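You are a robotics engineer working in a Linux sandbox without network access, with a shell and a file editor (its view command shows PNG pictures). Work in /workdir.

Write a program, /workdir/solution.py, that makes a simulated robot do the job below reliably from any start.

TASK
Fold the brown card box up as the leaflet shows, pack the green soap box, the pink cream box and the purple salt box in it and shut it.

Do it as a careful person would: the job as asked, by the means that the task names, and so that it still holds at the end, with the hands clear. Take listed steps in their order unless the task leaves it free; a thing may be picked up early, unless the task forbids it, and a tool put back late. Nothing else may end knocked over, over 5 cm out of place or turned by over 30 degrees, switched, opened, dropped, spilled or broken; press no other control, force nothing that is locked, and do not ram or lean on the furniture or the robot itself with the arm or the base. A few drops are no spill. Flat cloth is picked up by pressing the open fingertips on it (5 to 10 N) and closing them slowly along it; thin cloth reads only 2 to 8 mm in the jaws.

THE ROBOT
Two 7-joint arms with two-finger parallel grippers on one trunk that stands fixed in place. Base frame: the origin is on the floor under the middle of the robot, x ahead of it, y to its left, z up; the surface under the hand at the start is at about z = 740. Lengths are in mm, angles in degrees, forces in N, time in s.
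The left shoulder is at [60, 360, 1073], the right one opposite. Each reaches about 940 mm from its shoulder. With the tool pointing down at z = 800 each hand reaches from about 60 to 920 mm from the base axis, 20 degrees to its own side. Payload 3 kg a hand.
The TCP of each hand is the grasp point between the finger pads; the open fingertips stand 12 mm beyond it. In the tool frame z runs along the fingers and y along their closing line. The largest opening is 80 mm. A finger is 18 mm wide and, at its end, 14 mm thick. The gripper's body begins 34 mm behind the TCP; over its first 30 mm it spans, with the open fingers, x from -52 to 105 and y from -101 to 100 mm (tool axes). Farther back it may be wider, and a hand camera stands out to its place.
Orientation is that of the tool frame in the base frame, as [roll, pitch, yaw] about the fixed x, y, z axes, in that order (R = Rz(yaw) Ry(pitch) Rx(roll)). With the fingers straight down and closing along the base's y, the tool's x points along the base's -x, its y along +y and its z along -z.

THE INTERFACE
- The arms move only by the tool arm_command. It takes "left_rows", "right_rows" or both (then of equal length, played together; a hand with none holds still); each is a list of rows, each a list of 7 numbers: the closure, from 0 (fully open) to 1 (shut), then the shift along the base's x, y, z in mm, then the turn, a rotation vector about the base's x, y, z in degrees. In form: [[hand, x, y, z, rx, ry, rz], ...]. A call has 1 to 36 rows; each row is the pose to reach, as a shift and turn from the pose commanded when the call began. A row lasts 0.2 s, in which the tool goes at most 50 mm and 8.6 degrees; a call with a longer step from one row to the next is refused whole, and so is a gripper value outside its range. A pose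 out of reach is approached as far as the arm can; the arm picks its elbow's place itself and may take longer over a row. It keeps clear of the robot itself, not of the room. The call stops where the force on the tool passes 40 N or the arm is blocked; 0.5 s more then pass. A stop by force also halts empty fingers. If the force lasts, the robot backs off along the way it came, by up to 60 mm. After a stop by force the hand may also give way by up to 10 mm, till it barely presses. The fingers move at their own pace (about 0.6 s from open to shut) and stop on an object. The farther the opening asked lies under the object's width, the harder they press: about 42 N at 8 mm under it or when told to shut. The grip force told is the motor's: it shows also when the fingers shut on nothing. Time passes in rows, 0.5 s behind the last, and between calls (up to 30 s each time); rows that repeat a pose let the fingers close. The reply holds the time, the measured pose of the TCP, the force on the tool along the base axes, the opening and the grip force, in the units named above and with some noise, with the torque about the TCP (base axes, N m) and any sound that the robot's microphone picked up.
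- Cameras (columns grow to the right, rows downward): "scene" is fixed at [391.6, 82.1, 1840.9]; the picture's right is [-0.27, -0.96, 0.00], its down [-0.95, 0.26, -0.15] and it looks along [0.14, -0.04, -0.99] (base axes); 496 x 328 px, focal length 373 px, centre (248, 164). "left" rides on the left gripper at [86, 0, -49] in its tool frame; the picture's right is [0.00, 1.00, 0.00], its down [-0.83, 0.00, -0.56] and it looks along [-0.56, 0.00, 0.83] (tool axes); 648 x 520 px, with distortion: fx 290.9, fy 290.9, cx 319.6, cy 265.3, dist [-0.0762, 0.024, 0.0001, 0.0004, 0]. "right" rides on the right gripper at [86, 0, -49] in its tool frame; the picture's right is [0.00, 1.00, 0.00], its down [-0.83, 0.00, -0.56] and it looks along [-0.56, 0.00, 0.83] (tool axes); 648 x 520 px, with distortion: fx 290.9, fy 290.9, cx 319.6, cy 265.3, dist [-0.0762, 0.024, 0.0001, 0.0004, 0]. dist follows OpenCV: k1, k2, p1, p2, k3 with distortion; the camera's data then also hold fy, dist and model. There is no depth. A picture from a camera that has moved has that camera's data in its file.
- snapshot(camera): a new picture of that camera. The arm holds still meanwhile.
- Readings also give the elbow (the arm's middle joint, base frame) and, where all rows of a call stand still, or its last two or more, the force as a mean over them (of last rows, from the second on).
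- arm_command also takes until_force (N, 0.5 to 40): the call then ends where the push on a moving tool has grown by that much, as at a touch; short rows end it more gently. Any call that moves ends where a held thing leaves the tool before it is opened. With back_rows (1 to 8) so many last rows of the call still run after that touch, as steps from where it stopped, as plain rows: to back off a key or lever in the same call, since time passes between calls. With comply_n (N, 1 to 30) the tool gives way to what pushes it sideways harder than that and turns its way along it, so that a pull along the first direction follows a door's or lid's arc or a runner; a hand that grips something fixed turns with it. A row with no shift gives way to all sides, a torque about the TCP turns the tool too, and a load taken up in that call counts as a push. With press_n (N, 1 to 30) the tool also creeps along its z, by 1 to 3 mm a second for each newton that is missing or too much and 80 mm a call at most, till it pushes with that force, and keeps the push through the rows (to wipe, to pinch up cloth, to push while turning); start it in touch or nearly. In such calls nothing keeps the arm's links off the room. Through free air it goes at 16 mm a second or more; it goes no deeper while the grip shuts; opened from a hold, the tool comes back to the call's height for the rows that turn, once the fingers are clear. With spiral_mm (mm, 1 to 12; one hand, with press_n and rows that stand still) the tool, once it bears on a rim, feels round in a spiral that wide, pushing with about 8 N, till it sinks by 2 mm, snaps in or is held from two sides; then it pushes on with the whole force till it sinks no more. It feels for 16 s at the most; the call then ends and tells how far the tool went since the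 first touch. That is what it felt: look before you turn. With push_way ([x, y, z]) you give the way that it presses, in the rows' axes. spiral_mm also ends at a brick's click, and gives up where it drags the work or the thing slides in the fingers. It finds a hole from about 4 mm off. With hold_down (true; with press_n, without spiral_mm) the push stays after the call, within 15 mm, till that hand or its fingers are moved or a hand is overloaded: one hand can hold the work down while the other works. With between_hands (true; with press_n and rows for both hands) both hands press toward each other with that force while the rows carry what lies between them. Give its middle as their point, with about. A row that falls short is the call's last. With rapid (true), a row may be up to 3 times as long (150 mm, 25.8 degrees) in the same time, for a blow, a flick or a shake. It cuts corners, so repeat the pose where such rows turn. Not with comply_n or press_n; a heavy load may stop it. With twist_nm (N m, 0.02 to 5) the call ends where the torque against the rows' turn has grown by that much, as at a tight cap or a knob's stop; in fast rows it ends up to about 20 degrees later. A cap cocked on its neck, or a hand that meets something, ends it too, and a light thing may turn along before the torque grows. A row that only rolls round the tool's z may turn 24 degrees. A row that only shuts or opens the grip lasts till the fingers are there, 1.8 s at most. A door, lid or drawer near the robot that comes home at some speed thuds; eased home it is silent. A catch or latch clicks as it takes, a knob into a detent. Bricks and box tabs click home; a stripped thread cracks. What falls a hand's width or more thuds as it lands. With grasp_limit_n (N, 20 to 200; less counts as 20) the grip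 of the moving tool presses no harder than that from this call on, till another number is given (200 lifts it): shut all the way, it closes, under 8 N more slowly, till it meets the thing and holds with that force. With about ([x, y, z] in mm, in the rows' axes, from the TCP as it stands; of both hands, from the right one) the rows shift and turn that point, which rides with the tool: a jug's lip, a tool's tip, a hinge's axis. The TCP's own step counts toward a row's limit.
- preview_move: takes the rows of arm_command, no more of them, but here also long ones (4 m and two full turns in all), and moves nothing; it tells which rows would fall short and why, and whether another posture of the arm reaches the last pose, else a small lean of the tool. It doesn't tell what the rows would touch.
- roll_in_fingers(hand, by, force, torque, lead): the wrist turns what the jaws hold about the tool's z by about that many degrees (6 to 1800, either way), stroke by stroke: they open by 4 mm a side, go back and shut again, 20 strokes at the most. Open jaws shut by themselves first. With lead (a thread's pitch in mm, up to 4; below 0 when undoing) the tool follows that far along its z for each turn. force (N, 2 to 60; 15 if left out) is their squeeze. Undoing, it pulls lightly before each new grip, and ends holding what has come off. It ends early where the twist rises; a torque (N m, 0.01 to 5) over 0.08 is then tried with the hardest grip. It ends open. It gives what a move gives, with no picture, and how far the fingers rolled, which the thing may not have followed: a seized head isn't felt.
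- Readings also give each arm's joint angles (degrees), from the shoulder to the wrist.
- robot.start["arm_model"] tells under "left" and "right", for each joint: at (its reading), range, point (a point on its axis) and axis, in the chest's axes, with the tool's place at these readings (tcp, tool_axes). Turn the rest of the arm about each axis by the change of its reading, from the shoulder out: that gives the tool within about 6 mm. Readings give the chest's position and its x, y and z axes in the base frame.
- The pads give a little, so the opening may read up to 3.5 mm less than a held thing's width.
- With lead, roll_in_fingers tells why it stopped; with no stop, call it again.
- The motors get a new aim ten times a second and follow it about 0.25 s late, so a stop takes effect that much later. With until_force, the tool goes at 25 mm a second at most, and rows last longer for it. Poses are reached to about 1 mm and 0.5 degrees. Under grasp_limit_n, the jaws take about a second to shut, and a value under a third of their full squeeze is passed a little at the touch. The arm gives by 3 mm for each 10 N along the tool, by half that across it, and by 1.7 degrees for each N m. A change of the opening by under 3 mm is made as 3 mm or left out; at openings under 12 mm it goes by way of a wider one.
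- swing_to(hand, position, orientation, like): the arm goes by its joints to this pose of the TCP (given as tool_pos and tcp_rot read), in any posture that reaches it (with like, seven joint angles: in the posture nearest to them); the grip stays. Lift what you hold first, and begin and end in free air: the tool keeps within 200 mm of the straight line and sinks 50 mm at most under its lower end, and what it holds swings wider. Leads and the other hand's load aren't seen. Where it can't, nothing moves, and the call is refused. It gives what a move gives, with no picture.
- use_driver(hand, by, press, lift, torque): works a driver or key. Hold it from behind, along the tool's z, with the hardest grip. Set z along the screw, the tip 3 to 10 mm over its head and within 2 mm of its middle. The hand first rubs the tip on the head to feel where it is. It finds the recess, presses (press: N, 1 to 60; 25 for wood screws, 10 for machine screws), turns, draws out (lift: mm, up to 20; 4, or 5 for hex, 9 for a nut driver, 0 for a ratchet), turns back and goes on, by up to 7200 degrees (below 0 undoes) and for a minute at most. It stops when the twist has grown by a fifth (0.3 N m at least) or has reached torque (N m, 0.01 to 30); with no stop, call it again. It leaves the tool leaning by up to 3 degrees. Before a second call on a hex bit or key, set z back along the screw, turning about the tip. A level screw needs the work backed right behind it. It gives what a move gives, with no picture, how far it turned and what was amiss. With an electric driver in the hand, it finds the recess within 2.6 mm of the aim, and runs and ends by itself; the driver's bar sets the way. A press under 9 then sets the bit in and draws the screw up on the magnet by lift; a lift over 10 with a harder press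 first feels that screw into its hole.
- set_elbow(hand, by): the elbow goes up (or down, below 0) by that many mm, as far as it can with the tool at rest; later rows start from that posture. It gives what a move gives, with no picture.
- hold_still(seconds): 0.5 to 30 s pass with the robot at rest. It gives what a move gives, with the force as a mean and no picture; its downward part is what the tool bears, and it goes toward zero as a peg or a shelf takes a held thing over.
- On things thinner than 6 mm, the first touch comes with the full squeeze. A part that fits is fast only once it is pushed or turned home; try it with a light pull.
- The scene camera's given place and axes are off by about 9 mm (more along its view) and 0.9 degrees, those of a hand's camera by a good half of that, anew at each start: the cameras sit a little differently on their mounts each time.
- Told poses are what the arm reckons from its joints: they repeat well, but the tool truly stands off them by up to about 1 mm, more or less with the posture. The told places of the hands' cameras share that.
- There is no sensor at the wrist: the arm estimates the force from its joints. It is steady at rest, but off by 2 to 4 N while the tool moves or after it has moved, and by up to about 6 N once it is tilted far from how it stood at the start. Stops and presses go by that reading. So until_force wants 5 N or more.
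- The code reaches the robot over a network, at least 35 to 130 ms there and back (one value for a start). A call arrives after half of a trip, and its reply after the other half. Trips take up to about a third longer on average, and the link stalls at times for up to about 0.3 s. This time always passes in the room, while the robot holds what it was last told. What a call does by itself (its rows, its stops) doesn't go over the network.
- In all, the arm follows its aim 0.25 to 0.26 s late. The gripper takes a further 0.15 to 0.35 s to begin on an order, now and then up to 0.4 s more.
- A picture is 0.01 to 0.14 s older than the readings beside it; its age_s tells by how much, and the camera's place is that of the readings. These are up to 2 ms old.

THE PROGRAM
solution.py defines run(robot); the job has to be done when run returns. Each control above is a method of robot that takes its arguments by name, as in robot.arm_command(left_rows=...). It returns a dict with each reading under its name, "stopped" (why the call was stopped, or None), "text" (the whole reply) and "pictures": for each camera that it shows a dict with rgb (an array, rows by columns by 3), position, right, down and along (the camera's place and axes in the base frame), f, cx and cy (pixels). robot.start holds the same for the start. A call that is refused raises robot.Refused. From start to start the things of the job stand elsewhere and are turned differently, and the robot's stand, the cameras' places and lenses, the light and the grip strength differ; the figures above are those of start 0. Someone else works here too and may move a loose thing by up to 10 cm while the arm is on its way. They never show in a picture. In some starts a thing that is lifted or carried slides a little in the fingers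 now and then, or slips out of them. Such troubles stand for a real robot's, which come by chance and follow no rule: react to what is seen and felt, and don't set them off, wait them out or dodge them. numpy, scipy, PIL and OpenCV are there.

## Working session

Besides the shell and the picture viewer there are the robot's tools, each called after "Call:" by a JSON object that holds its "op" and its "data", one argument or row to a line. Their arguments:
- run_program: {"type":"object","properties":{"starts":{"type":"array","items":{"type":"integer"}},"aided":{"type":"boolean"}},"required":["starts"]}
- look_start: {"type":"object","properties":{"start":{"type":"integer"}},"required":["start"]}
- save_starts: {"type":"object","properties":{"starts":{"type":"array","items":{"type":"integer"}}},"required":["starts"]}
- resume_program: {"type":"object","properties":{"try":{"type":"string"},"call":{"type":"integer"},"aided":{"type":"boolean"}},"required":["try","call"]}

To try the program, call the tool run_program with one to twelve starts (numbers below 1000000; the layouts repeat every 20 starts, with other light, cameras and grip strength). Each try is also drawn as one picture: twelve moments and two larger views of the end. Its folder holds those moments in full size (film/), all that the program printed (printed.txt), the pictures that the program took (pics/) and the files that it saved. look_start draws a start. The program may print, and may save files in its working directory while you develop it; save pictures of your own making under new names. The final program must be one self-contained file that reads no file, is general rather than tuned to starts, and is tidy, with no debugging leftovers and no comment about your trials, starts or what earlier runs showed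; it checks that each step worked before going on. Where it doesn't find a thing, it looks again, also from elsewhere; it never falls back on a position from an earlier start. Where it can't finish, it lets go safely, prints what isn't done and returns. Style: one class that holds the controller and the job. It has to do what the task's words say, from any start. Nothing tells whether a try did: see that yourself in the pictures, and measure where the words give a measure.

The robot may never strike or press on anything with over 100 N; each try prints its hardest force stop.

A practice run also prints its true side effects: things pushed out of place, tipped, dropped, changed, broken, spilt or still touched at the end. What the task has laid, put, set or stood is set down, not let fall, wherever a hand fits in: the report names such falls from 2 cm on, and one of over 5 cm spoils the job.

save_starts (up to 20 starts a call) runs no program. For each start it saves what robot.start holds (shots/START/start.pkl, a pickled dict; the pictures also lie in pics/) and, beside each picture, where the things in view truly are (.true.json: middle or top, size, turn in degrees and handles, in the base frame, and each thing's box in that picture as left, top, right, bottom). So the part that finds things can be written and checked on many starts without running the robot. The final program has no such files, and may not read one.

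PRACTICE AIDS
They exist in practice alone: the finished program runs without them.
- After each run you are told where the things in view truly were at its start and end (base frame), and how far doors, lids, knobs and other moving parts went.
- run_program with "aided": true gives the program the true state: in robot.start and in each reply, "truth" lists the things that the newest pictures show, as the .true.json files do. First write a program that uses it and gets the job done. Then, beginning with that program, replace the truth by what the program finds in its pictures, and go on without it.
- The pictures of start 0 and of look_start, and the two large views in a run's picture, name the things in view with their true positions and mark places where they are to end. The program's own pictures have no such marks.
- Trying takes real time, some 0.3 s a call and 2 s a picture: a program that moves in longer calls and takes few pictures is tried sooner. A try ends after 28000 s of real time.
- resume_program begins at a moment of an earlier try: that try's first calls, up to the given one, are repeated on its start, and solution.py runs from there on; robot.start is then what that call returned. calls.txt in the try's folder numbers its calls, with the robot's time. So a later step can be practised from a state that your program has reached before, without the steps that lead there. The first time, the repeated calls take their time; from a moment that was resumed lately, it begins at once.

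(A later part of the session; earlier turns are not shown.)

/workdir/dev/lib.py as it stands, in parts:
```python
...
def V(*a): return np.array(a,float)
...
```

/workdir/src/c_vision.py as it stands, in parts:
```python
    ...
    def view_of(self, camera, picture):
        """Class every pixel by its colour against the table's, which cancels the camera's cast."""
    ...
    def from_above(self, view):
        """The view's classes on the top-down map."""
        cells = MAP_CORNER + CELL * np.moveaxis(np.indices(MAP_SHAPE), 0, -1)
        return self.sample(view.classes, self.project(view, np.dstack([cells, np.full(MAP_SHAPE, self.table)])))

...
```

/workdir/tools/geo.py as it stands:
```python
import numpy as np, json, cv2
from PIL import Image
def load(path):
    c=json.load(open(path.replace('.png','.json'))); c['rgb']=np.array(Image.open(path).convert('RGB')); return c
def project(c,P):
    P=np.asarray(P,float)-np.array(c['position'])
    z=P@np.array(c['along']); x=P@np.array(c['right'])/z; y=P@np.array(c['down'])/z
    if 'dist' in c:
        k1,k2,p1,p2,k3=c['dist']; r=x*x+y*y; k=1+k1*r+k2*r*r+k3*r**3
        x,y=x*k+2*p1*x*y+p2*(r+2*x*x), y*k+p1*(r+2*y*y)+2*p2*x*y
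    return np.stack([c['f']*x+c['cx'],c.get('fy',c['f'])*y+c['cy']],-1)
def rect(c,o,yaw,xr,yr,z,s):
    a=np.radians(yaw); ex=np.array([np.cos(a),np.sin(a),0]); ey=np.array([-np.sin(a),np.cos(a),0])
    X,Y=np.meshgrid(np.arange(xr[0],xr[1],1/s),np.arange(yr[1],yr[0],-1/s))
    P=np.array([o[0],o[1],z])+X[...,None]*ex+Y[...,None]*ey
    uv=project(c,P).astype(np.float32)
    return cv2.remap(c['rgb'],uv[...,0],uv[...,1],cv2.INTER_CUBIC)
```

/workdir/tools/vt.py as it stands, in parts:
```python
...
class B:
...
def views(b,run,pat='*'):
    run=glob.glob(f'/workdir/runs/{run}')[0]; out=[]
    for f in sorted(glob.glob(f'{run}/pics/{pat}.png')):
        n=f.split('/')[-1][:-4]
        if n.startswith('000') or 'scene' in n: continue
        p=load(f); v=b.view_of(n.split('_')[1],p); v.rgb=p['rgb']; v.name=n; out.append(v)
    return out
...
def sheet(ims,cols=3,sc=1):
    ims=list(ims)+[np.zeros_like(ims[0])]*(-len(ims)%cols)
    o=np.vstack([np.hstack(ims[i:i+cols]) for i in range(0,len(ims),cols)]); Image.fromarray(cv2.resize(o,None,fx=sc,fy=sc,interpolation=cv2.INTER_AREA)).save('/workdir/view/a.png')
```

```bash
cd /workdir && ls shots/0 shots/0/pics; cat shots/0/pics/000_scene.true.json | head -c 5000; python -c "
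import pickle
s=pickle.load(open('shots/0/start.pkl','rb'))
print({k:(v if k not in ('pictures','text') else '..') for k,v in s.items()})"
```

```text
shots/0:
pics
start.pkl

shots/0/pics:
000_left.json
000_left.png
000_left.true.json
000_right.json
000_right.png
000_right.true.json
000_scene.json
000_scene.png
000_scene.true.json
{"time_s": 0.0, "things": [{"name": "brown card box", "centre": [687.0, 136.0, 741.0], "size": [173.0, 183.0, 3.0], "yaw": 35.0, "tilt": 0, "foot_top_z": [740.0, 743.0], "box": [165, 89, 242, 170]}, {"name": "green soap box", "centre": [445.0, -235.0, 751.0], "size": [75.0, 48.0, 22.0], "yaw": -121.0, "tilt": 0, "foot_top_z": [740.0, 762.0], "box": [329, 159, 355, 181]}, {"name": "brown card box inside", "top": [686.0, 138.0, 743.0], "size": [146.0, 146.0], "yaw": 35.0}, {"name": "pink cream box", "centre": [558.0, -128.0, 751.0], "size": [95.0, 30.0, 22.0], "yaw": -115.0, "tilt": 0, "foot_top_z": [740.0, 762.0], "box": [281, 136, 313, 152]}, {"name": "purple salt box", "centre": [445.0, -75.0, 751.0], "size": [70.0, 45.0, 22.0], "yaw": 100.0, "tilt": 0, "foot_top_z": [740.0, 762.0], "box": [278, 173, 307, 198]}, {"name": "brown card box back wall", "centre": [617.0, 235.0, 741.0], "moves": "turns", "axis": [0.82, 0.58, 0.0], "pivot": [634.0, 211.0, 741.0], "now": -0.0, "shut_open": [90.0, 0.0], "box": [171, 149, 203, 185]}, {"name": "brown card box lid", "centre": [550.0, 329.0, 741.0], "moves": "turns", "axis": [0.82, 0.58, 0.0], "pivot": [600.0, 258.0, 741.0], "now": 0.0, "shut_open": [90.0, 0.0], "box": [129, 183, 190, 222]}, {"name": "brown card box left back ear", "centre": [525.0, 166.0, 741.0], "handles": [[521.0, 191.0, 741.0]], "moves": "turns", "axis": [0.82, 0.58, 0.0], "pivot": [541.0, 141.0, 741.0], "now": 0.0, "shut_open": [90.0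, 0.0], "box": [192, 170, 219, 195]}, {"name": "brown card box right back ear", "centre": [713.0, 299.0, 741.0], "handles": [[697.0, 315.0, 741.0]], "moves": "turns", "axis": [0.82, 0.58, 0.0], "pivot": [731.0, 275.0, 741.0], "now": 0.0, "shut_open": [90.0, 0.0], "box": [140, 122, 154, 132]}, {"name": "brown card box left lid wing", "centre": [463.0, 272.0, 741.0], "handles": [[439.0, 272.0, 741.0]], "moves": "turns", "axis": [-0.58, 0.82, 0.0], "pivot": [483.0, 282.0, 741.0], "now": 0.0, "shut_open": [90.0, 0.0], "box": [171, 186, 192, 234]}, {"name": "brown card box right lid wing", "centre": [634.0, 393.0, 741.0], "handles": [[642.0, 415.0, 741.0]], "moves": "turns", "axis": [0.58, -0.82, 0.0], "pivot": [617.0, 377.0, 741.0], "now": 0.0, "shut_open": [90.0, 0.0]}, {"name": "brown card box lid flap", "centre": [487.0, 420.0, 741.0], "handles": [[476.0, 434.0, 741.0]], "moves": "turns", "axis": [0.82, 0.58, 0.0], "pivot": [501.0, 400.0, 741.0], "now": 0.0, "shut_open": [90.0, 0.0], "box": [104, 213, 140, 239]}, {"name": "brown card box left side", "centre": [592.0, 69.0, 741.0], "moves": "turns", "axis": [-0.58, 0.82, 0.0], "pivot": [616.0, 86.0, 741.0], "now": 0.0, "shut_open": [90.0, 0.0], "box": [204, 124, 257, 181]}, {"name": "brown card box right side", "centre": [781.0, 203.0, 741.0], "moves": "turns", "axis": [0.58, -0.82, 0.0], "pivot": [757.0, 186.0, 741.0], "now": -0.0, "shut_open": [90.0, 0.0], "box": [145, 78, 197, 129]}, {"name": "brown card box left front ear", "centre": [660.0, -27.0, 741.0], "handles": [[682.0, -38.0, 741.0]], "moves": "turns", "axis": [-0.82, -0.58, 0.0], "pivot": [643.0, -3.0, 741.0], "now": -0.0, "shut_open": [90.0, 0.0], "box": [243, 109, 266, 135]}, {"name": "brown card box front wall", "centre": [756.0, 37.0, 741.0], "moves": "turns",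 "axis": [-0.82, -0.58, 0.0], "pivot": [740.0, 61.0, 741.0], "now": -0.0, "shut_open": [90.0, 0.0], "box": [198, 74, 255, 123]}]}{'stopped': None, 'text': '..', 't': 0.0, 'left_tool_pos': [590.0, 272.1, 1007.5], 'left_tcp_rot': [-180.0, 0.0, 180.0], 'left_ft_force': [0.0, 0.0, 0.0], 'left_wrist_torque': [0.0, 0.0, 0.0], 'left_finger_gap': 80.0, 'left_grip_force': 0.1, 'left_joint angles': [6.4, 2.4, 3.0, 125.5, -0.2, 52.1, 9.6], 'left_elbow': [154.0, 344.9, 1385.0], 'right_tool_pos': [489.8, -185.2, 1048.3], 'right_tcp_rot': [180.0, 0.1, -179.9], 'right_ft_force': [0.0, 0.0, 0.0], 'right_wrist_torque': [0.0, 0.0, 0.0], 'right_finger_gap': 80.0, 'right_grip_force': 0.0, 'right_joint angles': [14.6, -12.9, 7.3, 136.5, 1.9, 56.3, 20.6], 'right_elbow': [66.0, -347.8, 1399.0], 'chest position': [-0.1, 0.1, 1073.0], 'chest axes': [[1.0, 0.0, 0.0], [0.0, 1.0, 0.0], [0.0, 0.0, 1.0]], 'pictures': '..', 'arm_model': {'left': {'at': [6.44, 2.38, 2.99, 125.54, -0.16, 52.1, 9.56], 'range': [[-164.0, 164.0], [-99.0, 99.0], [-164.0, 164.0], [6.0, 174.0], [-164.0, 164.0], [-33.0, 179.0], [-209.0, 119.0]], 'point': [[60.0, 360.0, 0.0], [60.0, 360.0, 0.0], [73.1, 358.5, 315.7], [154.4, 345.0, 312.3], [503.2, 286.7, 141.4], [503.2, 286.7, 141.4], [589.9, 272.2, 34.3]], 'axis': [[0.0, 0.0, -1.0], [0.1122, 0.9937, 0.0], [-0.0413, 0.0047, -0.9991], [0.1638, 0.9865, -0.0022], [-0.778, 0.1305, 0.6146], [0.1655, 0.9862, 0.0], [0.0004, -0.0001, 1.0]], 'slides': [False, False, False, False, False, False, False], 'tcp': [589.9, 272.2, -65.7], 'tool_axes': [[-1.0, -0.0007, 0.0004], [-0.0007, 1.0, 0.0001], [-0.0004, 0.0001, -1.0]]}, 'right': {'at': [14.64, -12.92, 7.26, 136.49, 1.93, 56.29, 20.59], 'range': [[-164.0, 164.0], [-99.0, 99.0], [-164.0, 164.0], [6.0, 174.0], [-164.0, 164.0], [-33.0, 179.0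], [-209.0, 119.0]], 'point': [[60.0, -360.0, 0.0], [60.0, -360.0, 0.0], [-8.4, -377.9, 308.0], [66.2, -347.6, 326.3], [407.1, -216.2, 182.1], [407.1, -216.2, 182.1], [489.5, -185.2, 75.2]], 'axis': [[0.0, 0.0, 1.0], [-0.2527, 0.9676, 0.0], [-0.2163, -0.0565, 0.9747], [-0.3699, 0.9287, -0.0283], [0.7789, 0.2934, -0.5543], [-0.3526, 0.9358, -0.0002], [0.0009, 0.0002, -1.0]], 'slides': [False, False, False, False, False, False, False], 'tcp': [489.6, -185.2, -24.8], 'tool_axes': [[-1.0, -0.0009, -0.0009], [-0.0009, 1.0, 0.0002], [0.0009, 0.0002, -1.0]]}}}
```

View /workdir/start0/pics/000_scene.png

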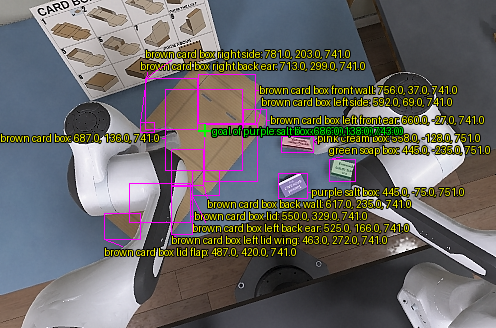

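View /workdir/view/a.png

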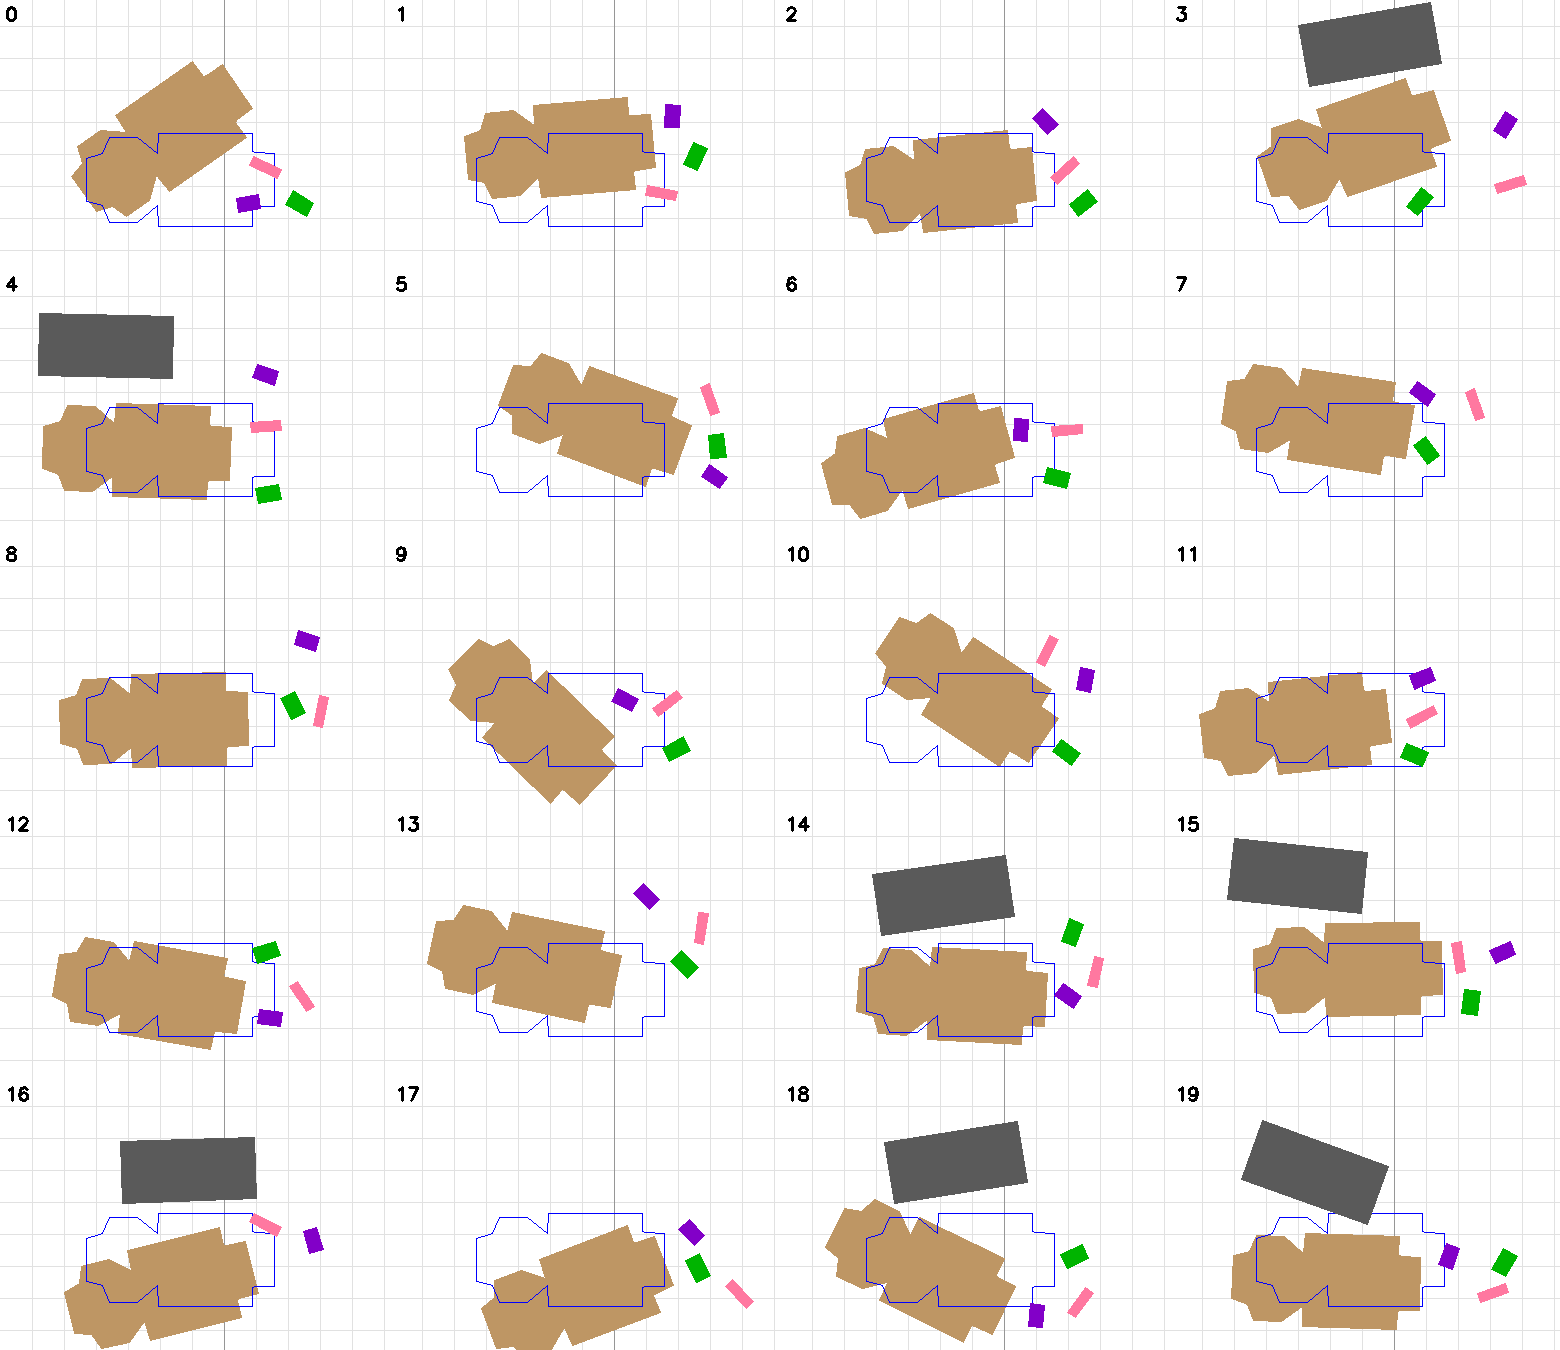

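```bash
cd /workdir && ls runs/046_start18 runs/046_start18/pics; cat runs/044_start8/printed.txt | tail -40; cat tools/sheet.py; cat dev/s1.py
```

```text
runs/046_start18:
calls.txt
film
film.png
joints.txt
marks.pkl
pics
printed.txt
solution.py

runs/046_start18/pics:
000_left.json
000_left.png
000_right.json
000_right.png
000_scene.json
000_scene.png
002_left.json
002_left.png
003_right.json
003_right.png
006_left.json
006_left.png
007_right.json
007_right.png
009_left.json
009_left.png
015_left.json
015_left.png
017_left.json
017_left.png
018_right.json
018_right.png
021_right.json
021_right.png
--- tuckflap (call 199)
frame 548.4 -133.4 -0.26
[362] backed: L 1.2,94.6,45.1 F -0.0,4.2,4.8 R 1.6,-82.9,124.4 F 1.5,-1.0,0.7  LBE=90 BW=89 LID=58 FL=88 box=549,-133,741 y0 t0 
[363] tuck (88, 68, 80, -25): L 0.2,93.3,44.5 F 0.6,2.3,3.7 R 0.8,-93.5,103.2 F 1.1,-1.0,1.0  BW=90 LID=64 FL=85 box=549,-134,741 y0 t0 
[364] tuck (90, 68, 104, -25): L 0.5,94.9,44.8 F 1.0,3.1,2.9 R 0.6,-86.5,92.5 F 0.6,-1.0,0.5  BW=88 LID=70 FL=99 box=548,-134,741 y0 t0 
[366] tuck (90, 78, 100, -25): L 0.9,94.2,45.4 F 1.2,1.8,4.9 R 0.3,-93.0,64.2 F 0.7,-0.9,0.0  LS=89 LID=81 FL=95 box=549,-134,741 y0 t0 
[368] off: L 0.8,94.1,45.1 F 0.3,0.9,4.5 R 0.3,-117.1,71.5 F 0.6,1.5,0.4  FL=94 box=549,-135,741 y0 t0 
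--- press (call 211)
[371] pressed 17 45: L 0.8,94.1,45.0 F 2.6,0.0,4.0 R 1.0,-177.0,101.1 F 0.8,1.4,-0.6  LID=87 FL=91 
[372] pressed 12 45: L 0.4,93.8,45.6 F 0.2,0.7,4.5 R 1.0,-176.9,101.1 F 0.8,1.7,-0.4  LID=92 FL=88 
[373] pressed 12 42: L 0.5,93.5,42.4 F -0.1,0.6,5.4 R 0.9,-176.9,101.2 F 0.7,1.4,-0.3  LID=94 FL=86 
[374] pressed 12 39: L 0.6,93.3,41.1 F -0.8,1.4,8.9 R 0.9,-176.9,101.2 F 0.8,1.6,-0.3  
[383] up: L 0.5,129.8,129.2 F 0.9,-1.4,1.7 R 1.0,-177.0,101.1 F 0.8,1.5,-0.5  
[393] free: L 0.6,129.8,129.2 F 0.8,-1.3,1.7 R 1.0,-177.0,101.2 F 0.9,1.5,-0.4  
--- end (call 228)
import sys,glob
from PIL import Image, ImageDraw
# sheet.py run cols scale names...
run=sorted(glob.glob(f'/workdir/runs/{sys.argv[1]}*'))[-1]; cols=int(sys.argv[2]); sc=float(sys.argv[3])
names=sys.argv[4:] or [p.split('/')[-1][:-4] for p in sorted(glob.glob(run+'/pics/*.png')) if '/000_' not in p]
fs=[]
for n in names: fs+=sorted(glob.glob(f'{run}/pics/{n}*.png')) if '/' not in n else sorted(glob.glob(f'{run}/{n}*.png'))
w,h=int(648*sc),int(520*sc); rows=(len(fs)+cols-1)//cols
o=Image.new('RGB',(w*cols,h*rows))
for i,f in enumerate(fs):
    im=Image.open(f).convert('RGB')
    if 'left' in f or 'right' in f: im=im.rotate(180)
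    k=min(w/im.width,h/im.height); im=im.resize((int(im.width*k),int(im.height*k)),Image.LANCZOS)
    ImageDraw.Draw(im).text((4,4),f.split('/')[-1][:-4],fill=(255,255,0)); o.paste(im,(w*(i%cols),h*(i//cols)))
o.save('/workdir/view/a.png')
HL=(180,-8,0)
def look(c):
    c.move(left=[V(380,300,1030,180,-15,0)],right=[V(380,-170,1030,180,-15,0)]); c.snap('left'); c.snap('right'); c.frame()
    x,y=min(c.bo[0],520),c.bo[1]
    c.move(left=[V(x,y+220,1000,90,-10,0)],right=[V(x,y-200,1000,270,-10,0)]); c.snap('left'); c.snap('right'); c.log('views')
def drag(c):
    b=c.bo.copy(); T={(687,136):(520,220,'A'),(466,206):(440,280,'A'),(575,57):(480,170,'B'),(439,46):(440,140,'B'),(651,56):(520,200,'C'),(457,196):(430,230,'C'),(593,-9):(520,140,'D'),(516,198):(500,240,'D')}
    tx,ty,m=T[min(T,key=lambda v:np.linalg.norm(b[:2]-v))]; print('variant',m)
    R=(180,0,0) if m=='D' else HL
    c.move(left=[c.W((0,85,130),R)],right=[V(420,min(b[1],ty)-260,950,270,-10,0)]); c.snap('left')
    c.go('left',((0,85,10),R)); c.go('left',((0,85,-2),R),step=3,until_force=6); c.log('touch','left')
    c.rel('left',(0,0,{'A':-4,'B':-2,'C':-7,'D':-4}[m])); c.attach('left'); z=c.q['left'][2]; c.log('press','left')
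    c.frame(tx,ty,0); q=c.W((0,85,0),R); q[2]=z; q0=c.q['left']
    for k in (.5,1):
        c.move(left=[q0+k*(q-q0)],step=10 if m=='A' else 20,turn=3,**({'press_n':10} if m=='B' else {})); c.log('dragged','left'); c.snap('left'); c.track()
    c.snap('right'); c.go('right',((-110,-160,150),(270,0,0))); c.snap('right'); c.log('near')
STEPS=[look,drag]
```

```bash
cd /workdir && cat > tools/t2.py <<'E'
from vt import *
ims=[]
for name in ['045_start19','045_start11','046_start18','046_start17','045_start0','046_start5']:
    b=B(); V=views(b,name)
    ims+=[V[0].rgb[::-1,::-1],V[1].rgb[::-1,::-1]]
sheet(ims,4,0.72)
E
cd tools && python t2.py
```

```text
(no output)
```

View /workdir/view/a.png

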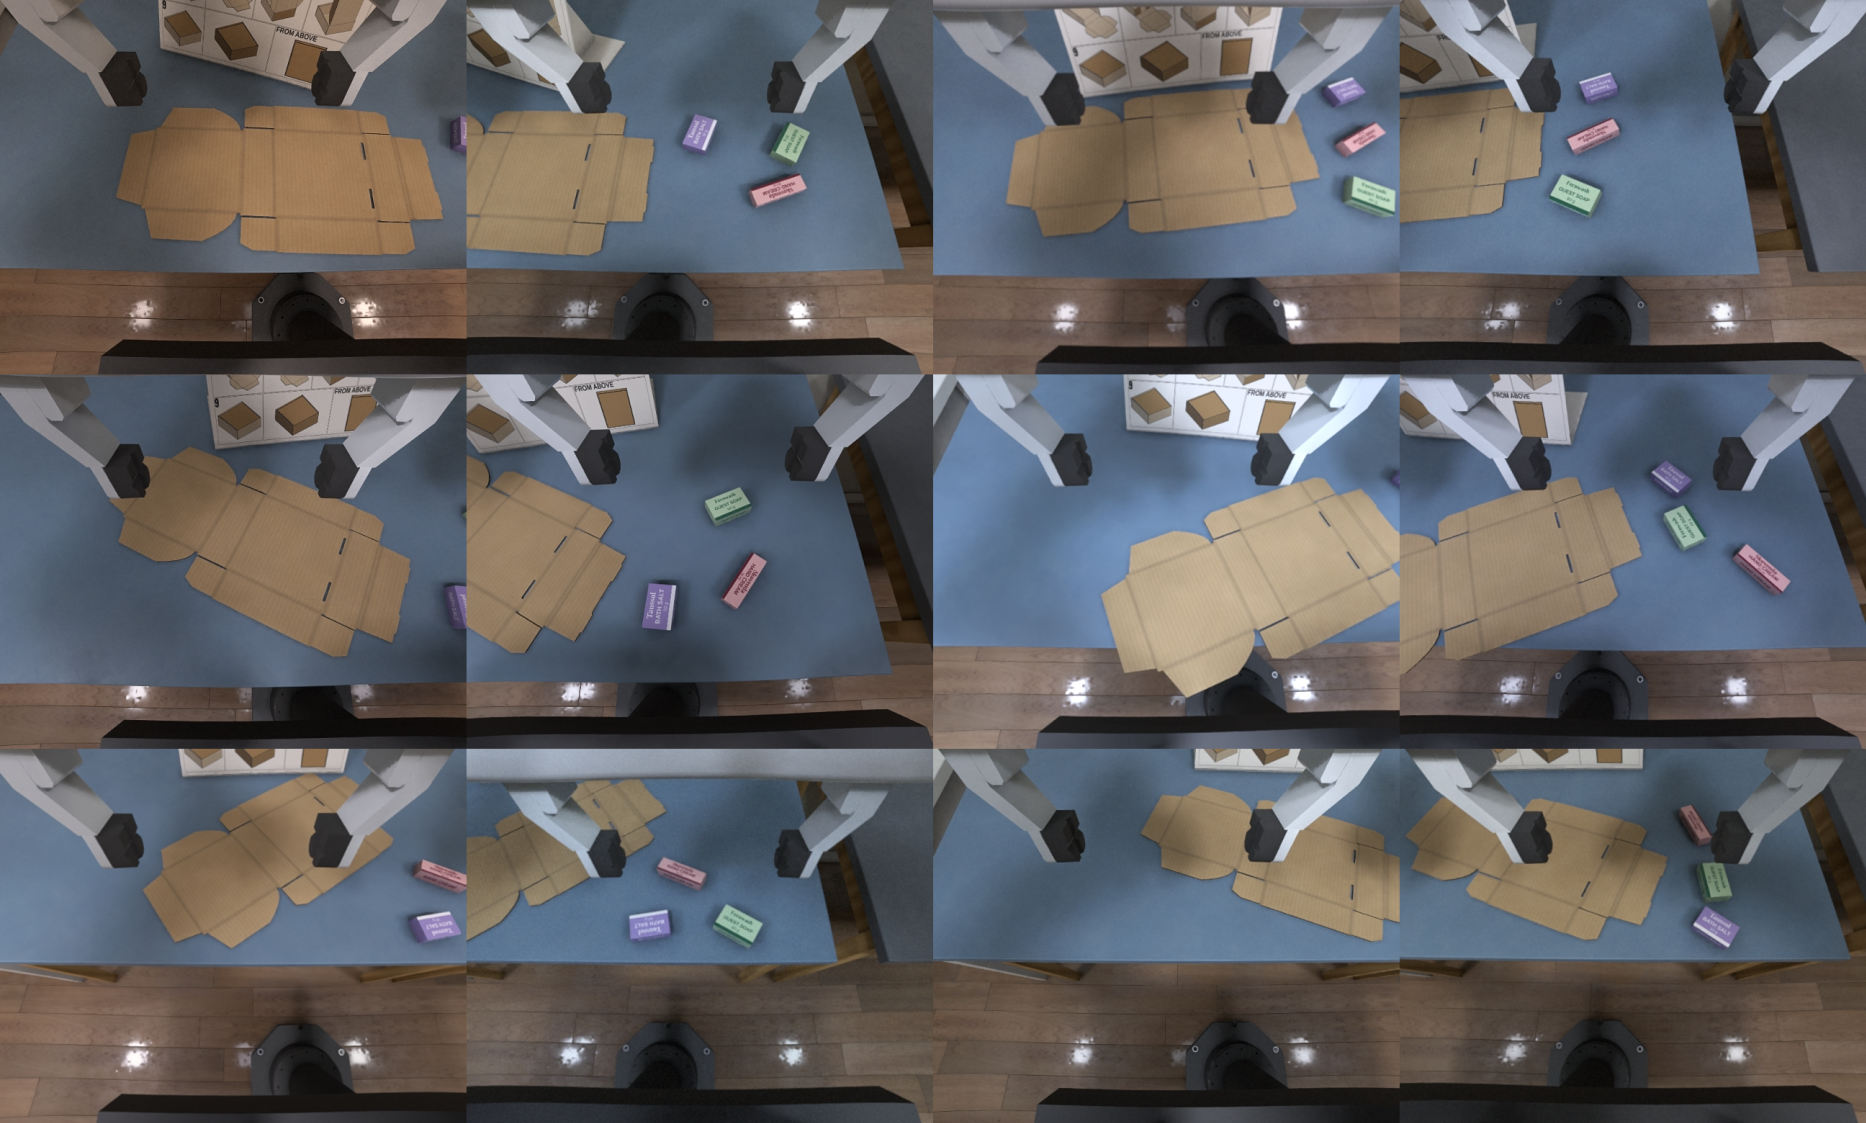

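```bash
cd /workdir && cat > tools/t2.py <<'E'
from vt import *
ims=[]
COL=np.array([(0,0,0),(60,110,200),(190,150,100),(0,255,0),(255,120,160),(160,0,220)],np.uint8)
for name in ['045_start19','045_start11','046_start18','046_start17','045_start0','046_start5']:
    b=B(); V=views(b,name)
    p=load(f'/workdir/runs/{name}/pics/000_scene.png'); v=b.view_of('scene',p)
    for v in V[:4]+[v]: ims.append(COL[b.from_above(v)][::-1,::-1])
sheet(ims,5,1)
E
cd tools && python t2.py
```

```text
(no output)
```

View /workdir/view/a.png

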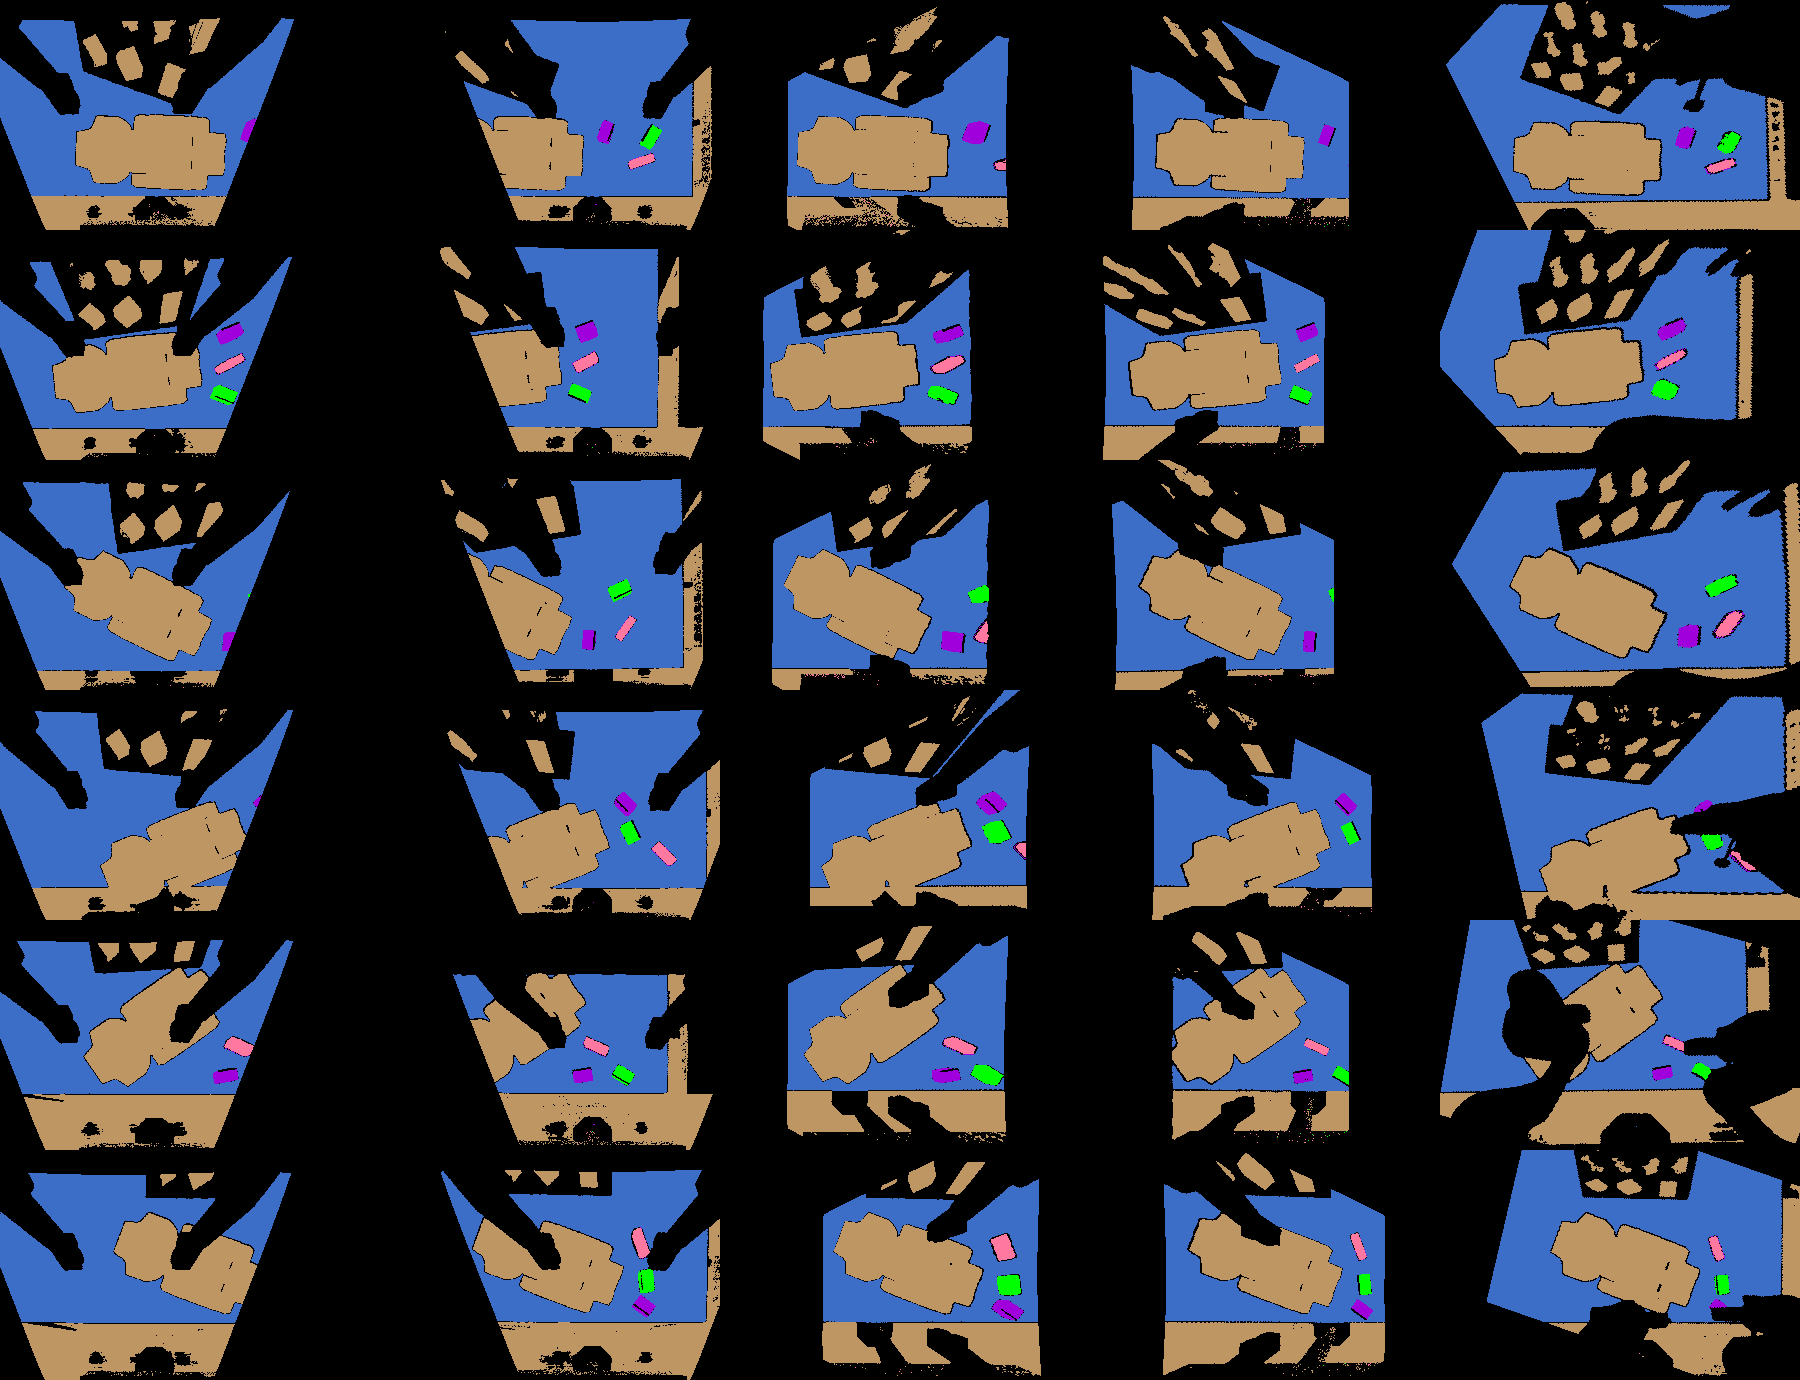

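```bash
cd /workdir && for r in 035 036; do echo == $r; cut -c1-210 runs/${r}_start8/printed.txt | tail -22; done; grep -n "def bear" -A10 runs/035_start8/solution.py | cut -c1-200; grep -n "def shift" -A4 runs/035_start8/solution.py; tail -4 runs/035_start8/joints.txt
```

```text
== 035
--- seat (call 67)
[121] seat gap 10.0 12.3N: R 0.9,-86.0,17.0 F -6.0,-5.2,19.8  WT=69 IW=110 box=525,144,741 y2 t0 
[124] seat gap 9.2 12.0N: R 0.9,-84.9,15.7 F -4.7,-4.0,18.2  WT=80 IW=100 box=525,145,742 y2 t0  heard: click, click
[127] home gap 15.5 0.0N: R 1.5,-83.2,14.6 F -4.0,-0.8,23.0  FW=90 WT=88 IW=91 box=525,145,741 y2 t0 
[129] grip gap 9.2 23.5N: R 0.5,-85.8,15.2 F 0.5,1.1,0.9  box=525,145,742 y2 t0 
frame 525.0 144.6 2.07
--- shift (call 73)
[130] moved: L 16.7,226.1,112.3 F 0.3,-0.4,1.3 R 1.7,-88.1,15.9 F 0.6,-0.1,0.2  box=500,115,742 y0 t0 
[131] pressed: L 16.5,226.1,112.5 F 0.4,-0.5,1.2 R 2.1,-87.8,15.1 F -4.1,-4.1,15.7  box=501,116,742 y0 t0 
--- bearL (call 75)
track [500.7 115.6] 0.07 frame 500.8 115.6 0.12
[139] !!: L -56.8,126.6,20.9 F 0.4,1.6,3.1 R 1.9,-88.3,14.9 F 1.0,-1.3,1.2  LBE=46 box=502,115,742 y0 t0 stopped in row 7  stops so far: 1, the hardest at 40 N
stopped in row 7 (left hand): the force on the tool passed its limit at 40 N (the readings are from after the stop); the commanded pose is now the measured one
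== 036
--- shift (call 73)
[131] moved: L -61.5,218.2,112.3 F 0.7,-0.3,1.4 R 1.4,-88.7,15.3 F -0.6,0.6,0.2  box=500,115,742 y-20 t0 
[132] pressed: L -61.8,218.0,112.5 F 0.8,-0.4,1.3 R 1.8,-87.7,14.9 F -2.9,-5.2,16.0  box=501,115,741 y-20 t0 
--- bearL (call 75)
track [500.6 115.5] -19.93 frame 500.8 115.4 -19.84
[138] in: L -56.2,57.5,28.9 F 2.5,2.2,2.3 R 1.6,-87.9,14.7 F -2.3,-2.4,13.3  LBE=168 box=501,116,741 y-20 t0 
[143] out: L -55.6,115.3,93.4 F 1.6,0.6,2.1 R 1.9,-87.7,14.8 F -1.9,-2.7,14.9  LBE=95 
--- bearR (call 78)
track [501.4 116. ] -19.93 frame 501.4 115.8 -20.01
[148] in: L 52.3,56.8,28.9 F -1.3,1.5,3.5 R 1.6,-88.2,14.8 F -2.4,-2.1,15.2  RS=90 RBE=161 box=502,116,741 y-20 t0 
[153] out: L 52.1,114.7,92.9 F 1.0,-0.2,0.5 R 1.7,-88.1,14.8 F -2.0,-1.7,13.1  RBE=91 
[153] ears: L 52.1,114.7,92.9 F 1.0,-0.2,0.5 R 1.7,-88.1,14.8 F -2.0,-1.7,13.1  
--- back (call 82)
track [501.9 116.1] -19.93 frame 501.8 116.0 -19.77
[158] tipped: L -1.1,418.8,182.9 F 2.6,0.7,1.3 R 1.6,-95.8,35.4 F 0.5,1.5,-1.0  BW=-4 LID=-2 box=498,105,804 y-20 t27 
[161] under: L -0.3,279.2,135.7 F 1.3,1.4,1.7 R 0.9,-98.2,33.0 F -1.0,-1.7,-2.8  FW=90 IW=93 LID=63 FL=11 box=495,105,762 y-19 t4  the left forearm leant on something, up to 17 N
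[163] down: L -0.9,254.5,133.7 F -1.5,1.9,4.2 R 2.2,-87.4,17.2 F -2.5,-4.2,15.1  LID=66 box=501,117,741 y-19 t0  the left forearm leant on something, up to 4 N
[166] push: L -1.3,144.2,120.7 F -4.8,15.0,17.9 R 2.2,-87.2,17.1 F -1.7,-3.2,14.4  BW=8 LID=96 box=502,117,741 y-19 t0 
[167] push: L 0.1,102.4,112.0 F 0.9,16.5,5.9 R 2.3,-88.9,16.9 F -3.1,-8.2,16.1  BW=10 LID=126 FL=-4 box=502,115,741 y-20 t0 
[173] !!: L -1.3,122.4,120.1 F -0.9,0.1,4.0 R 2.7,-87.7,16.8 F -0.8,1.0,-0.5  BW=3 LID=116 box=503,116,742 y-19 t0 stopped in row 3  stops so far: 1, the hardest at 40 N
stopped in row 3 (left hand): the force on the tool passed its limit at 40 N (the readings are from after the stop); the commanded pose is now the measured one
131:def bear(c,s):
132-    c.track()
133-    R=(90,12,20*s); g=1-30/80; z=26
134-    c.go('left',((s*126,128,110),R,g),((s*126,128,z),R),off=(0,-s*29,12),step=30)
135-    c.go('left',*[((s*(88-46*sind(b)),97+46*cosd(b),z),R) for b in (-30,-10,10,30,50,65,80)]); c.log('in')
136-    R=(90,20,0)
137-    c.go('left',((s*98,99,z+2),R),((s*98,89,z+3),R),((s*89,84,z+4),R),((s*88,50,z+5),R),off=(0,s*15,12),step=20); c.log('along')
138-    c.wait(2.5)
139-    c.go('left',((s*88.5,88,z+4),R),((s*93,104,z+8),R),((s*98,115,110),R),step=25); c.log('out')
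140:def bearL(c): bear(c,-1)
141:def bearR(c): bear(c,1)
142-def tipped(c,a,z):
143-    h,p,hd=c.att; e=V(0,-93,0)
144-    return c.W(e+Rot.from_euler('x',a,degrees=True).apply(p-e)+[0,0,z],(hd,0,-a))
145-PE=(0,-101,-95)
146-def back(c):
147-    c.track()
148-    c.go('left',((0,420,190),(180,0,15),1),off=PE)
149-    c.move(right=[tipped(c,0,3),tipped(c,10,12),tipped(c,28,20)],step=15,turn=4); c.snap('scene'); c.log('tipped')
150-    c.go('left',((0,400,142),(180,0,15)),((0,280,142),(180,0,15)),step=25); c.log('under')
151-    c.move(right=[tipped(c,10,12),tipped(c,0,2),tipped(c,0,-5)],left=[c.W((0,255,140),(180,0,15),PE)],step=15,turn=4); c.snap('scene'); c.log('down')
128:def shift(c):
129-    carry(c,500,115,0,1); c.log('moved')
130-    carry(c,500,115,0,-7); c.log('pressed')
131-def bear(c,s):
132-    c.track()tail: cannot open 'runs/035_start8/joints.txt' for reading: No such file or directory
```

```bash
cd /workdir && for r in 028 034 038; do echo == $r; cut -c1-170 runs/${r}_start8/printed.txt | tail -42; done
```

```text
== 028
--- earL (call 26)
track [523.5 142.1] 1.41 frame 522.6 142.4 0.97
[61] in: R -42.8,-106.0,26.0 F 0.9,-0.6,-0.3  LFE=79 
[63] along: R -88.1,-50.5,30.4 F 1.1,-0.6,0.4  LS=92 LFE=149 box=523,143,741 y1 t0 
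[67] out: R -97.8,-116.4,89.1 F 0.2,1.1,0.0  LS=89 LFE=82 box=524,142,741 y1 t0 
[67] ears: L 1.1,84.3,4.0 F -0.7,0.3,20.7 R -97.8,-116.4,89.1 F 0.2,1.1,0.0  
--- front1 (call 33)
track [525.3 142.2] 1.81 frame 523.8 142.2 1.23
[74] table: R 0.0,-217.6,0.2 F -0.4,0.8,0.5  stopped in row 5 
[75] up: L -0.2,84.3,3.9 F -2.6,6.5,22.4 R -0.2,-217.6,0.2 F -0.4,0.9,0.1  
track [525.2 142.2] 1.81 frame 523.8 142.2 1.23
[77] lift: L -0.0,84.3,3.9 F -2.2,6.5,21.8 R 0.1,-198.6,49.3 F -2.0,-3.5,0.8  FW=13 WT=12 IW=11 
[79] lift: L 0.1,84.3,3.9 F -2.1,6.2,22.1 R 0.7,-146.7,104.1 F 0.3,-3.1,3.0  LS=87 LFE=84 FW=47 WT=16 IW=14 
[81] off: L 0.1,84.2,3.9 F -2.3,5.8,22.3 R 0.5,-219.5,7.0 F -0.4,1.3,-0.2  LFE=82 FW=16 WT=1 IW=-1 
--- front2 (call 40)
track [525.6 142.1] 1.91 frame 524.2 142.2 1.23
[83] curl: L 0.1,84.4,4.0 F -1.1,6.7,21.4 R 0.3,-187.4,56.1 F 0.1,-1.6,0.7  FW=31 WT=6 IW=3 box=525,142,741 y1 t0 
[84] curl: L 0.1,84.3,4.0 F -2.4,4.5,21.9 R 0.5,-136.7,85.5 F -0.2,-1.0,0.8  LS=85 RS=84 LFE=84 RFE=84 FW=55 WT=12 IW=9 
[86] push: L 0.1,84.3,4.0 F -2.4,3.5,22.6 R 0.6,-97.0,69.7 F 2.2,0.0,2.2  RS=83 LFE=89 RFE=89 FW=86 WT=5 IW=2 
[86] push: L 0.1,84.3,4.0 F -2.0,4.1,22.1 R 0.4,-92.0,69.3 F 1.0,-1.0,2.6  FW=90 
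[89] held: L 0.1,84.2,4.0 F -1.9,4.1,22.0 R 0.5,-92.1,69.1 F 0.9,-0.5,2.0  
--- roll (call 45)
track [526. 142.] 2.01 frame 524.6 142.2 1.36
[92] roll: L -0.0,84.3,4.0 F -2.2,3.6,22.4 R -0.1,-91.3,103.6 F 0.7,0.1,-1.3  LS=84 WT=6 IW=3 
[93] roll: L -0.0,84.3,4.0 F -1.5,3.1,21.7 R 0.8,-80.2,99.0 F -0.0,-0.9,4.6  LFE=91 RFE=91 WT=14 IW=10 
[94] roll: L -0.0,84.3,4.0 F -2.3,3.3,23.5 R 0.7,-60.5,81.8 F 0.3,-1.0,4.9  LFE=97 RFE=95 FW=91 WT=44 IW=14 
[96] roll: L -0.0,84.3,4.0 F -1.7,3.6,21.7 R 0.9,-57.6,70.0 F 1.3,2.4,8.4  LFE=94 FW=89 WT=63 IW=22 
[97] away: L -2.3,200.1,112.3 F 0.9,-1.0,1.7 R 0.7,-58.2,68.3 F 0.9,1.4,6.7  RS=84 RFE=94 WT=66 box=525,142,741 y2 t0 
--- tuck (call 51)
[98] tuck: R 0.7,-75.2,48.7 F -0.4,0.1,7.3  LS=86 RS=86 LFE=96 RFE=96 FW=91 IW=42 box=525,145,741 y2 t0 
[100] tuck: R 0.6,-78.3,39.4 F 0.9,2.3,6.5  LS=90 RS=90 LFE=90 RFE=90 FW=88 WT=97 box=525,144,741 y2 t0 
[102] shut: R 1.4,-83.3,35.9 F -1.9,5.7,11.3  WT=96 IW=66 box=524,143,741 y2 t0 
17.0 21.2
--- end (call 57)
== 034
--- seat (call 67)
[120] pinch: R 0.2,-85.3,17.2 F -0.3,0.6,0.4  
11.8 2.4 [89.7, 69.7, 107.1]
[122] palm: R 1.5,-84.4,16.7 F -3.9,-4.9,15.7  box=525,144,741 y2 t0 
11.8 2.7 [89.7, 69.9, 106.9]
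[124] pinch: R 0.6,-84.5,17.1 F -0.2,-0.1,0.3  
11.5 4.3 [89.7, 69.7, 107.1]
[125] palm: R 1.5,-84.0,16.7 F -2.5,-3.8,15.7  box=526,145,741 y2 t0 
11.8 4.9 [89.7, 69.8, 107.0]
[128] pinch: R 0.7,-85.2,17.2 F 0.0,0.5,-0.3  IW=108 box=526,144,742 y2 t0 
10.7 8.1 [89.8, 69.6, 108.3]
[129] palm: R 1.3,-84.5,16.8 F -3.4,-3.8,16.1  box=526,145,741 y2 t0 
10.7 8.1 [89.8, 69.6, 108.3]
[131] pinch: R 0.3,-84.6,17.1 F -0.7,0.4,0.7  WT=72 box=526,146,742 y2 t0 
9.2 10.6 [89.9, 71.7, 108.4]
[132] palm: R 0.9,-83.9,15.9 F -5.5,-2.2,15.7  WT=80 IW=100 box=527,146,742 y2 t0  heard: click, click
9.2 10.7 [89.7, 80.2, 100.2]
15.5 0.0 [89.6, 79.9, 99.3]
[136] shut: R 0.4,-85.2,16.0 F -0.2,0.3,0.8  box=526,145,742 y2 t0 
9.2 23.8 [89.7, 80.6, 99.7]
12.2 0.0 [89.6, 80.3, 98.9]
[139] shut: R 0.4,-85.1,17.1 F 0.4,0.1,3.3  
9.2 23.6 [89.7, 81.0, 99.4]
12.2 0.1 [89.6, 80.6, 98.6]
[143] above: R -0.0,-85.6,65.2 F -0.3,0.7,1.0  IW=99 
[144] top: R 0.6,-83.8,61.2 F -8.1,-2.9,25.8  FW=90 WT=86 IW=93 box=527,145,741 y2 t0 
0.0 17.6 [90.5, 86.4, 92.9]
--- end (call 82)
== 038
--- swap (call 82)
track [501.9 116.1] -19.93 frame 501.8 116.0 -19.77
[162] grip gap 9.2 24.3N: L 0.6,-89.8,15.2 F -2.0,0.9,12.6  WT=89 box=502,114,741 y-20 t0 
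frame 501.8 114.4 -19.84
--- back (call 86)
[165] tipped gap 9.6 23.8N: L -2.2,-56.7,97.2 F 0.9,-0.5,3.6  BW=22 LID=4 box=499,117,786 y-1 t26 
[-10.5, 24.8, 43.8, 136.4, 39.6, 13.9, -9.9]
[167] tipped gap 9.6 24.2N: L -1.9,14.0,158.8 F 1.4,-1.7,7.4  LBE=94 RBE=90 BW=56 LID=-0 box=499,152,817 y-1 t56 
[-54.7, 29.6, 70.2, 141.4, 65.7, 34.1, -49.0]
[169] tipped gap 9.6 23.7N: L -1.4,105.9,181.8 F 3.0,2.6,33.3  BW=87 box=499,197,833 y-1 t86 
[-70.1, 45.0, 61.2, 138.0, 57.1, 61.8, -58.9]
[169] held: L -1.4,105.9,181.8 F 3.0,2.6,33.3  
[178] back: L -0.3,-90.4,15.3 F -0.3,2.1,14.0  BW=30 LID=-2 box=500,98,742 y0 t0 
--- turn (call 94)
[180] turned: L 3.3,-90.0,15.0 F 4.6,-0.5,14.9 R 190.8,-342.2,197.6 F -0.4,0.6,0.2  box=491,107,741 y-35 t0 
frame 491.0 106.8 -34.67
[185] free: L -201.1,-41.3,192.1 F 1.6,-0.5,0.9 R 186.6,-341.4,197.5 F 1.0,1.2,-0.5  FW=90 IW=90 
--- pack (call 99)
[190] grip gap 47.7 18.9N: R 243.0,-222.1,11.6 F 0.5,0.7,-0.8  
[192] lift gap 47.7 19.3N: R 242.1,-222.4,109.4 F -0.2,1.5,-1.5  
[196] over gap 47.7 18.7N: R -33.2,26.2,24.3 F -1.0,1.3,0.1  
[198] down gap 47.7 18.8N: R -32.5,25.7,14.7 F -0.2,0.3,0.4  
[200] off gap 52.5 0.0N: R -32.4,25.1,119.1 F -0.2,1.0,-0.5  
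green soap box [-31.6  24.6  14. ] -90.33346130511535
frame 491.0 107.0 -34.74
[207] grip gap 29.2 18.8N: R 277.6,-304.3,13.2 F 0.2,1.0,0.3  
[209] lift gap 29.2 18.8N: R 277.5,-304.8,110.2 F -1.0,1.0,-1.2  
[213] over gap 29.2 18.6N: R 0.4,-41.1,25.5 F -1.2,0.5,0.3  
[214] down gap 29.2 19.2N: R 0.5,-40.7,17.5 F -0.2,-0.4,6.9  
[217] off gap 35.5 0.1N: R 0.6,-40.3,119.6 F -1.2,1.2,-0.6  box=490,105,741 y-35 t0 
pink cream box [  0.2 -42.4  14. ] 0.7417928811992169
frame 490.0 105.2 -34.67
[225] grip gap 44.4 18.6N: R 433.5,-142.0,11.5 F -0.7,0.5,0.5  
[226] lift gap 44.4 18.8N: R 432.6,-142.1,110.0 F 0.2,0.9,-1.1  
[230] over gap 44.4 18.9N: R 33.7,25.3,24.0 F -0.4,0.4,-0.4  
[232] down gap 44.4 18.5N: R 34.2,25.7,14.6 F -0.7,0.8,0.4  
[234] off gap 49.6 0.1N: R 35.1,25.2,119.6 F -0.6,1.6,-0.6  
purple salt box [34.3 25.9 14. ] -90.33346130511535
frame 490.0 105.2 -34.67
--- end (call 120)
```

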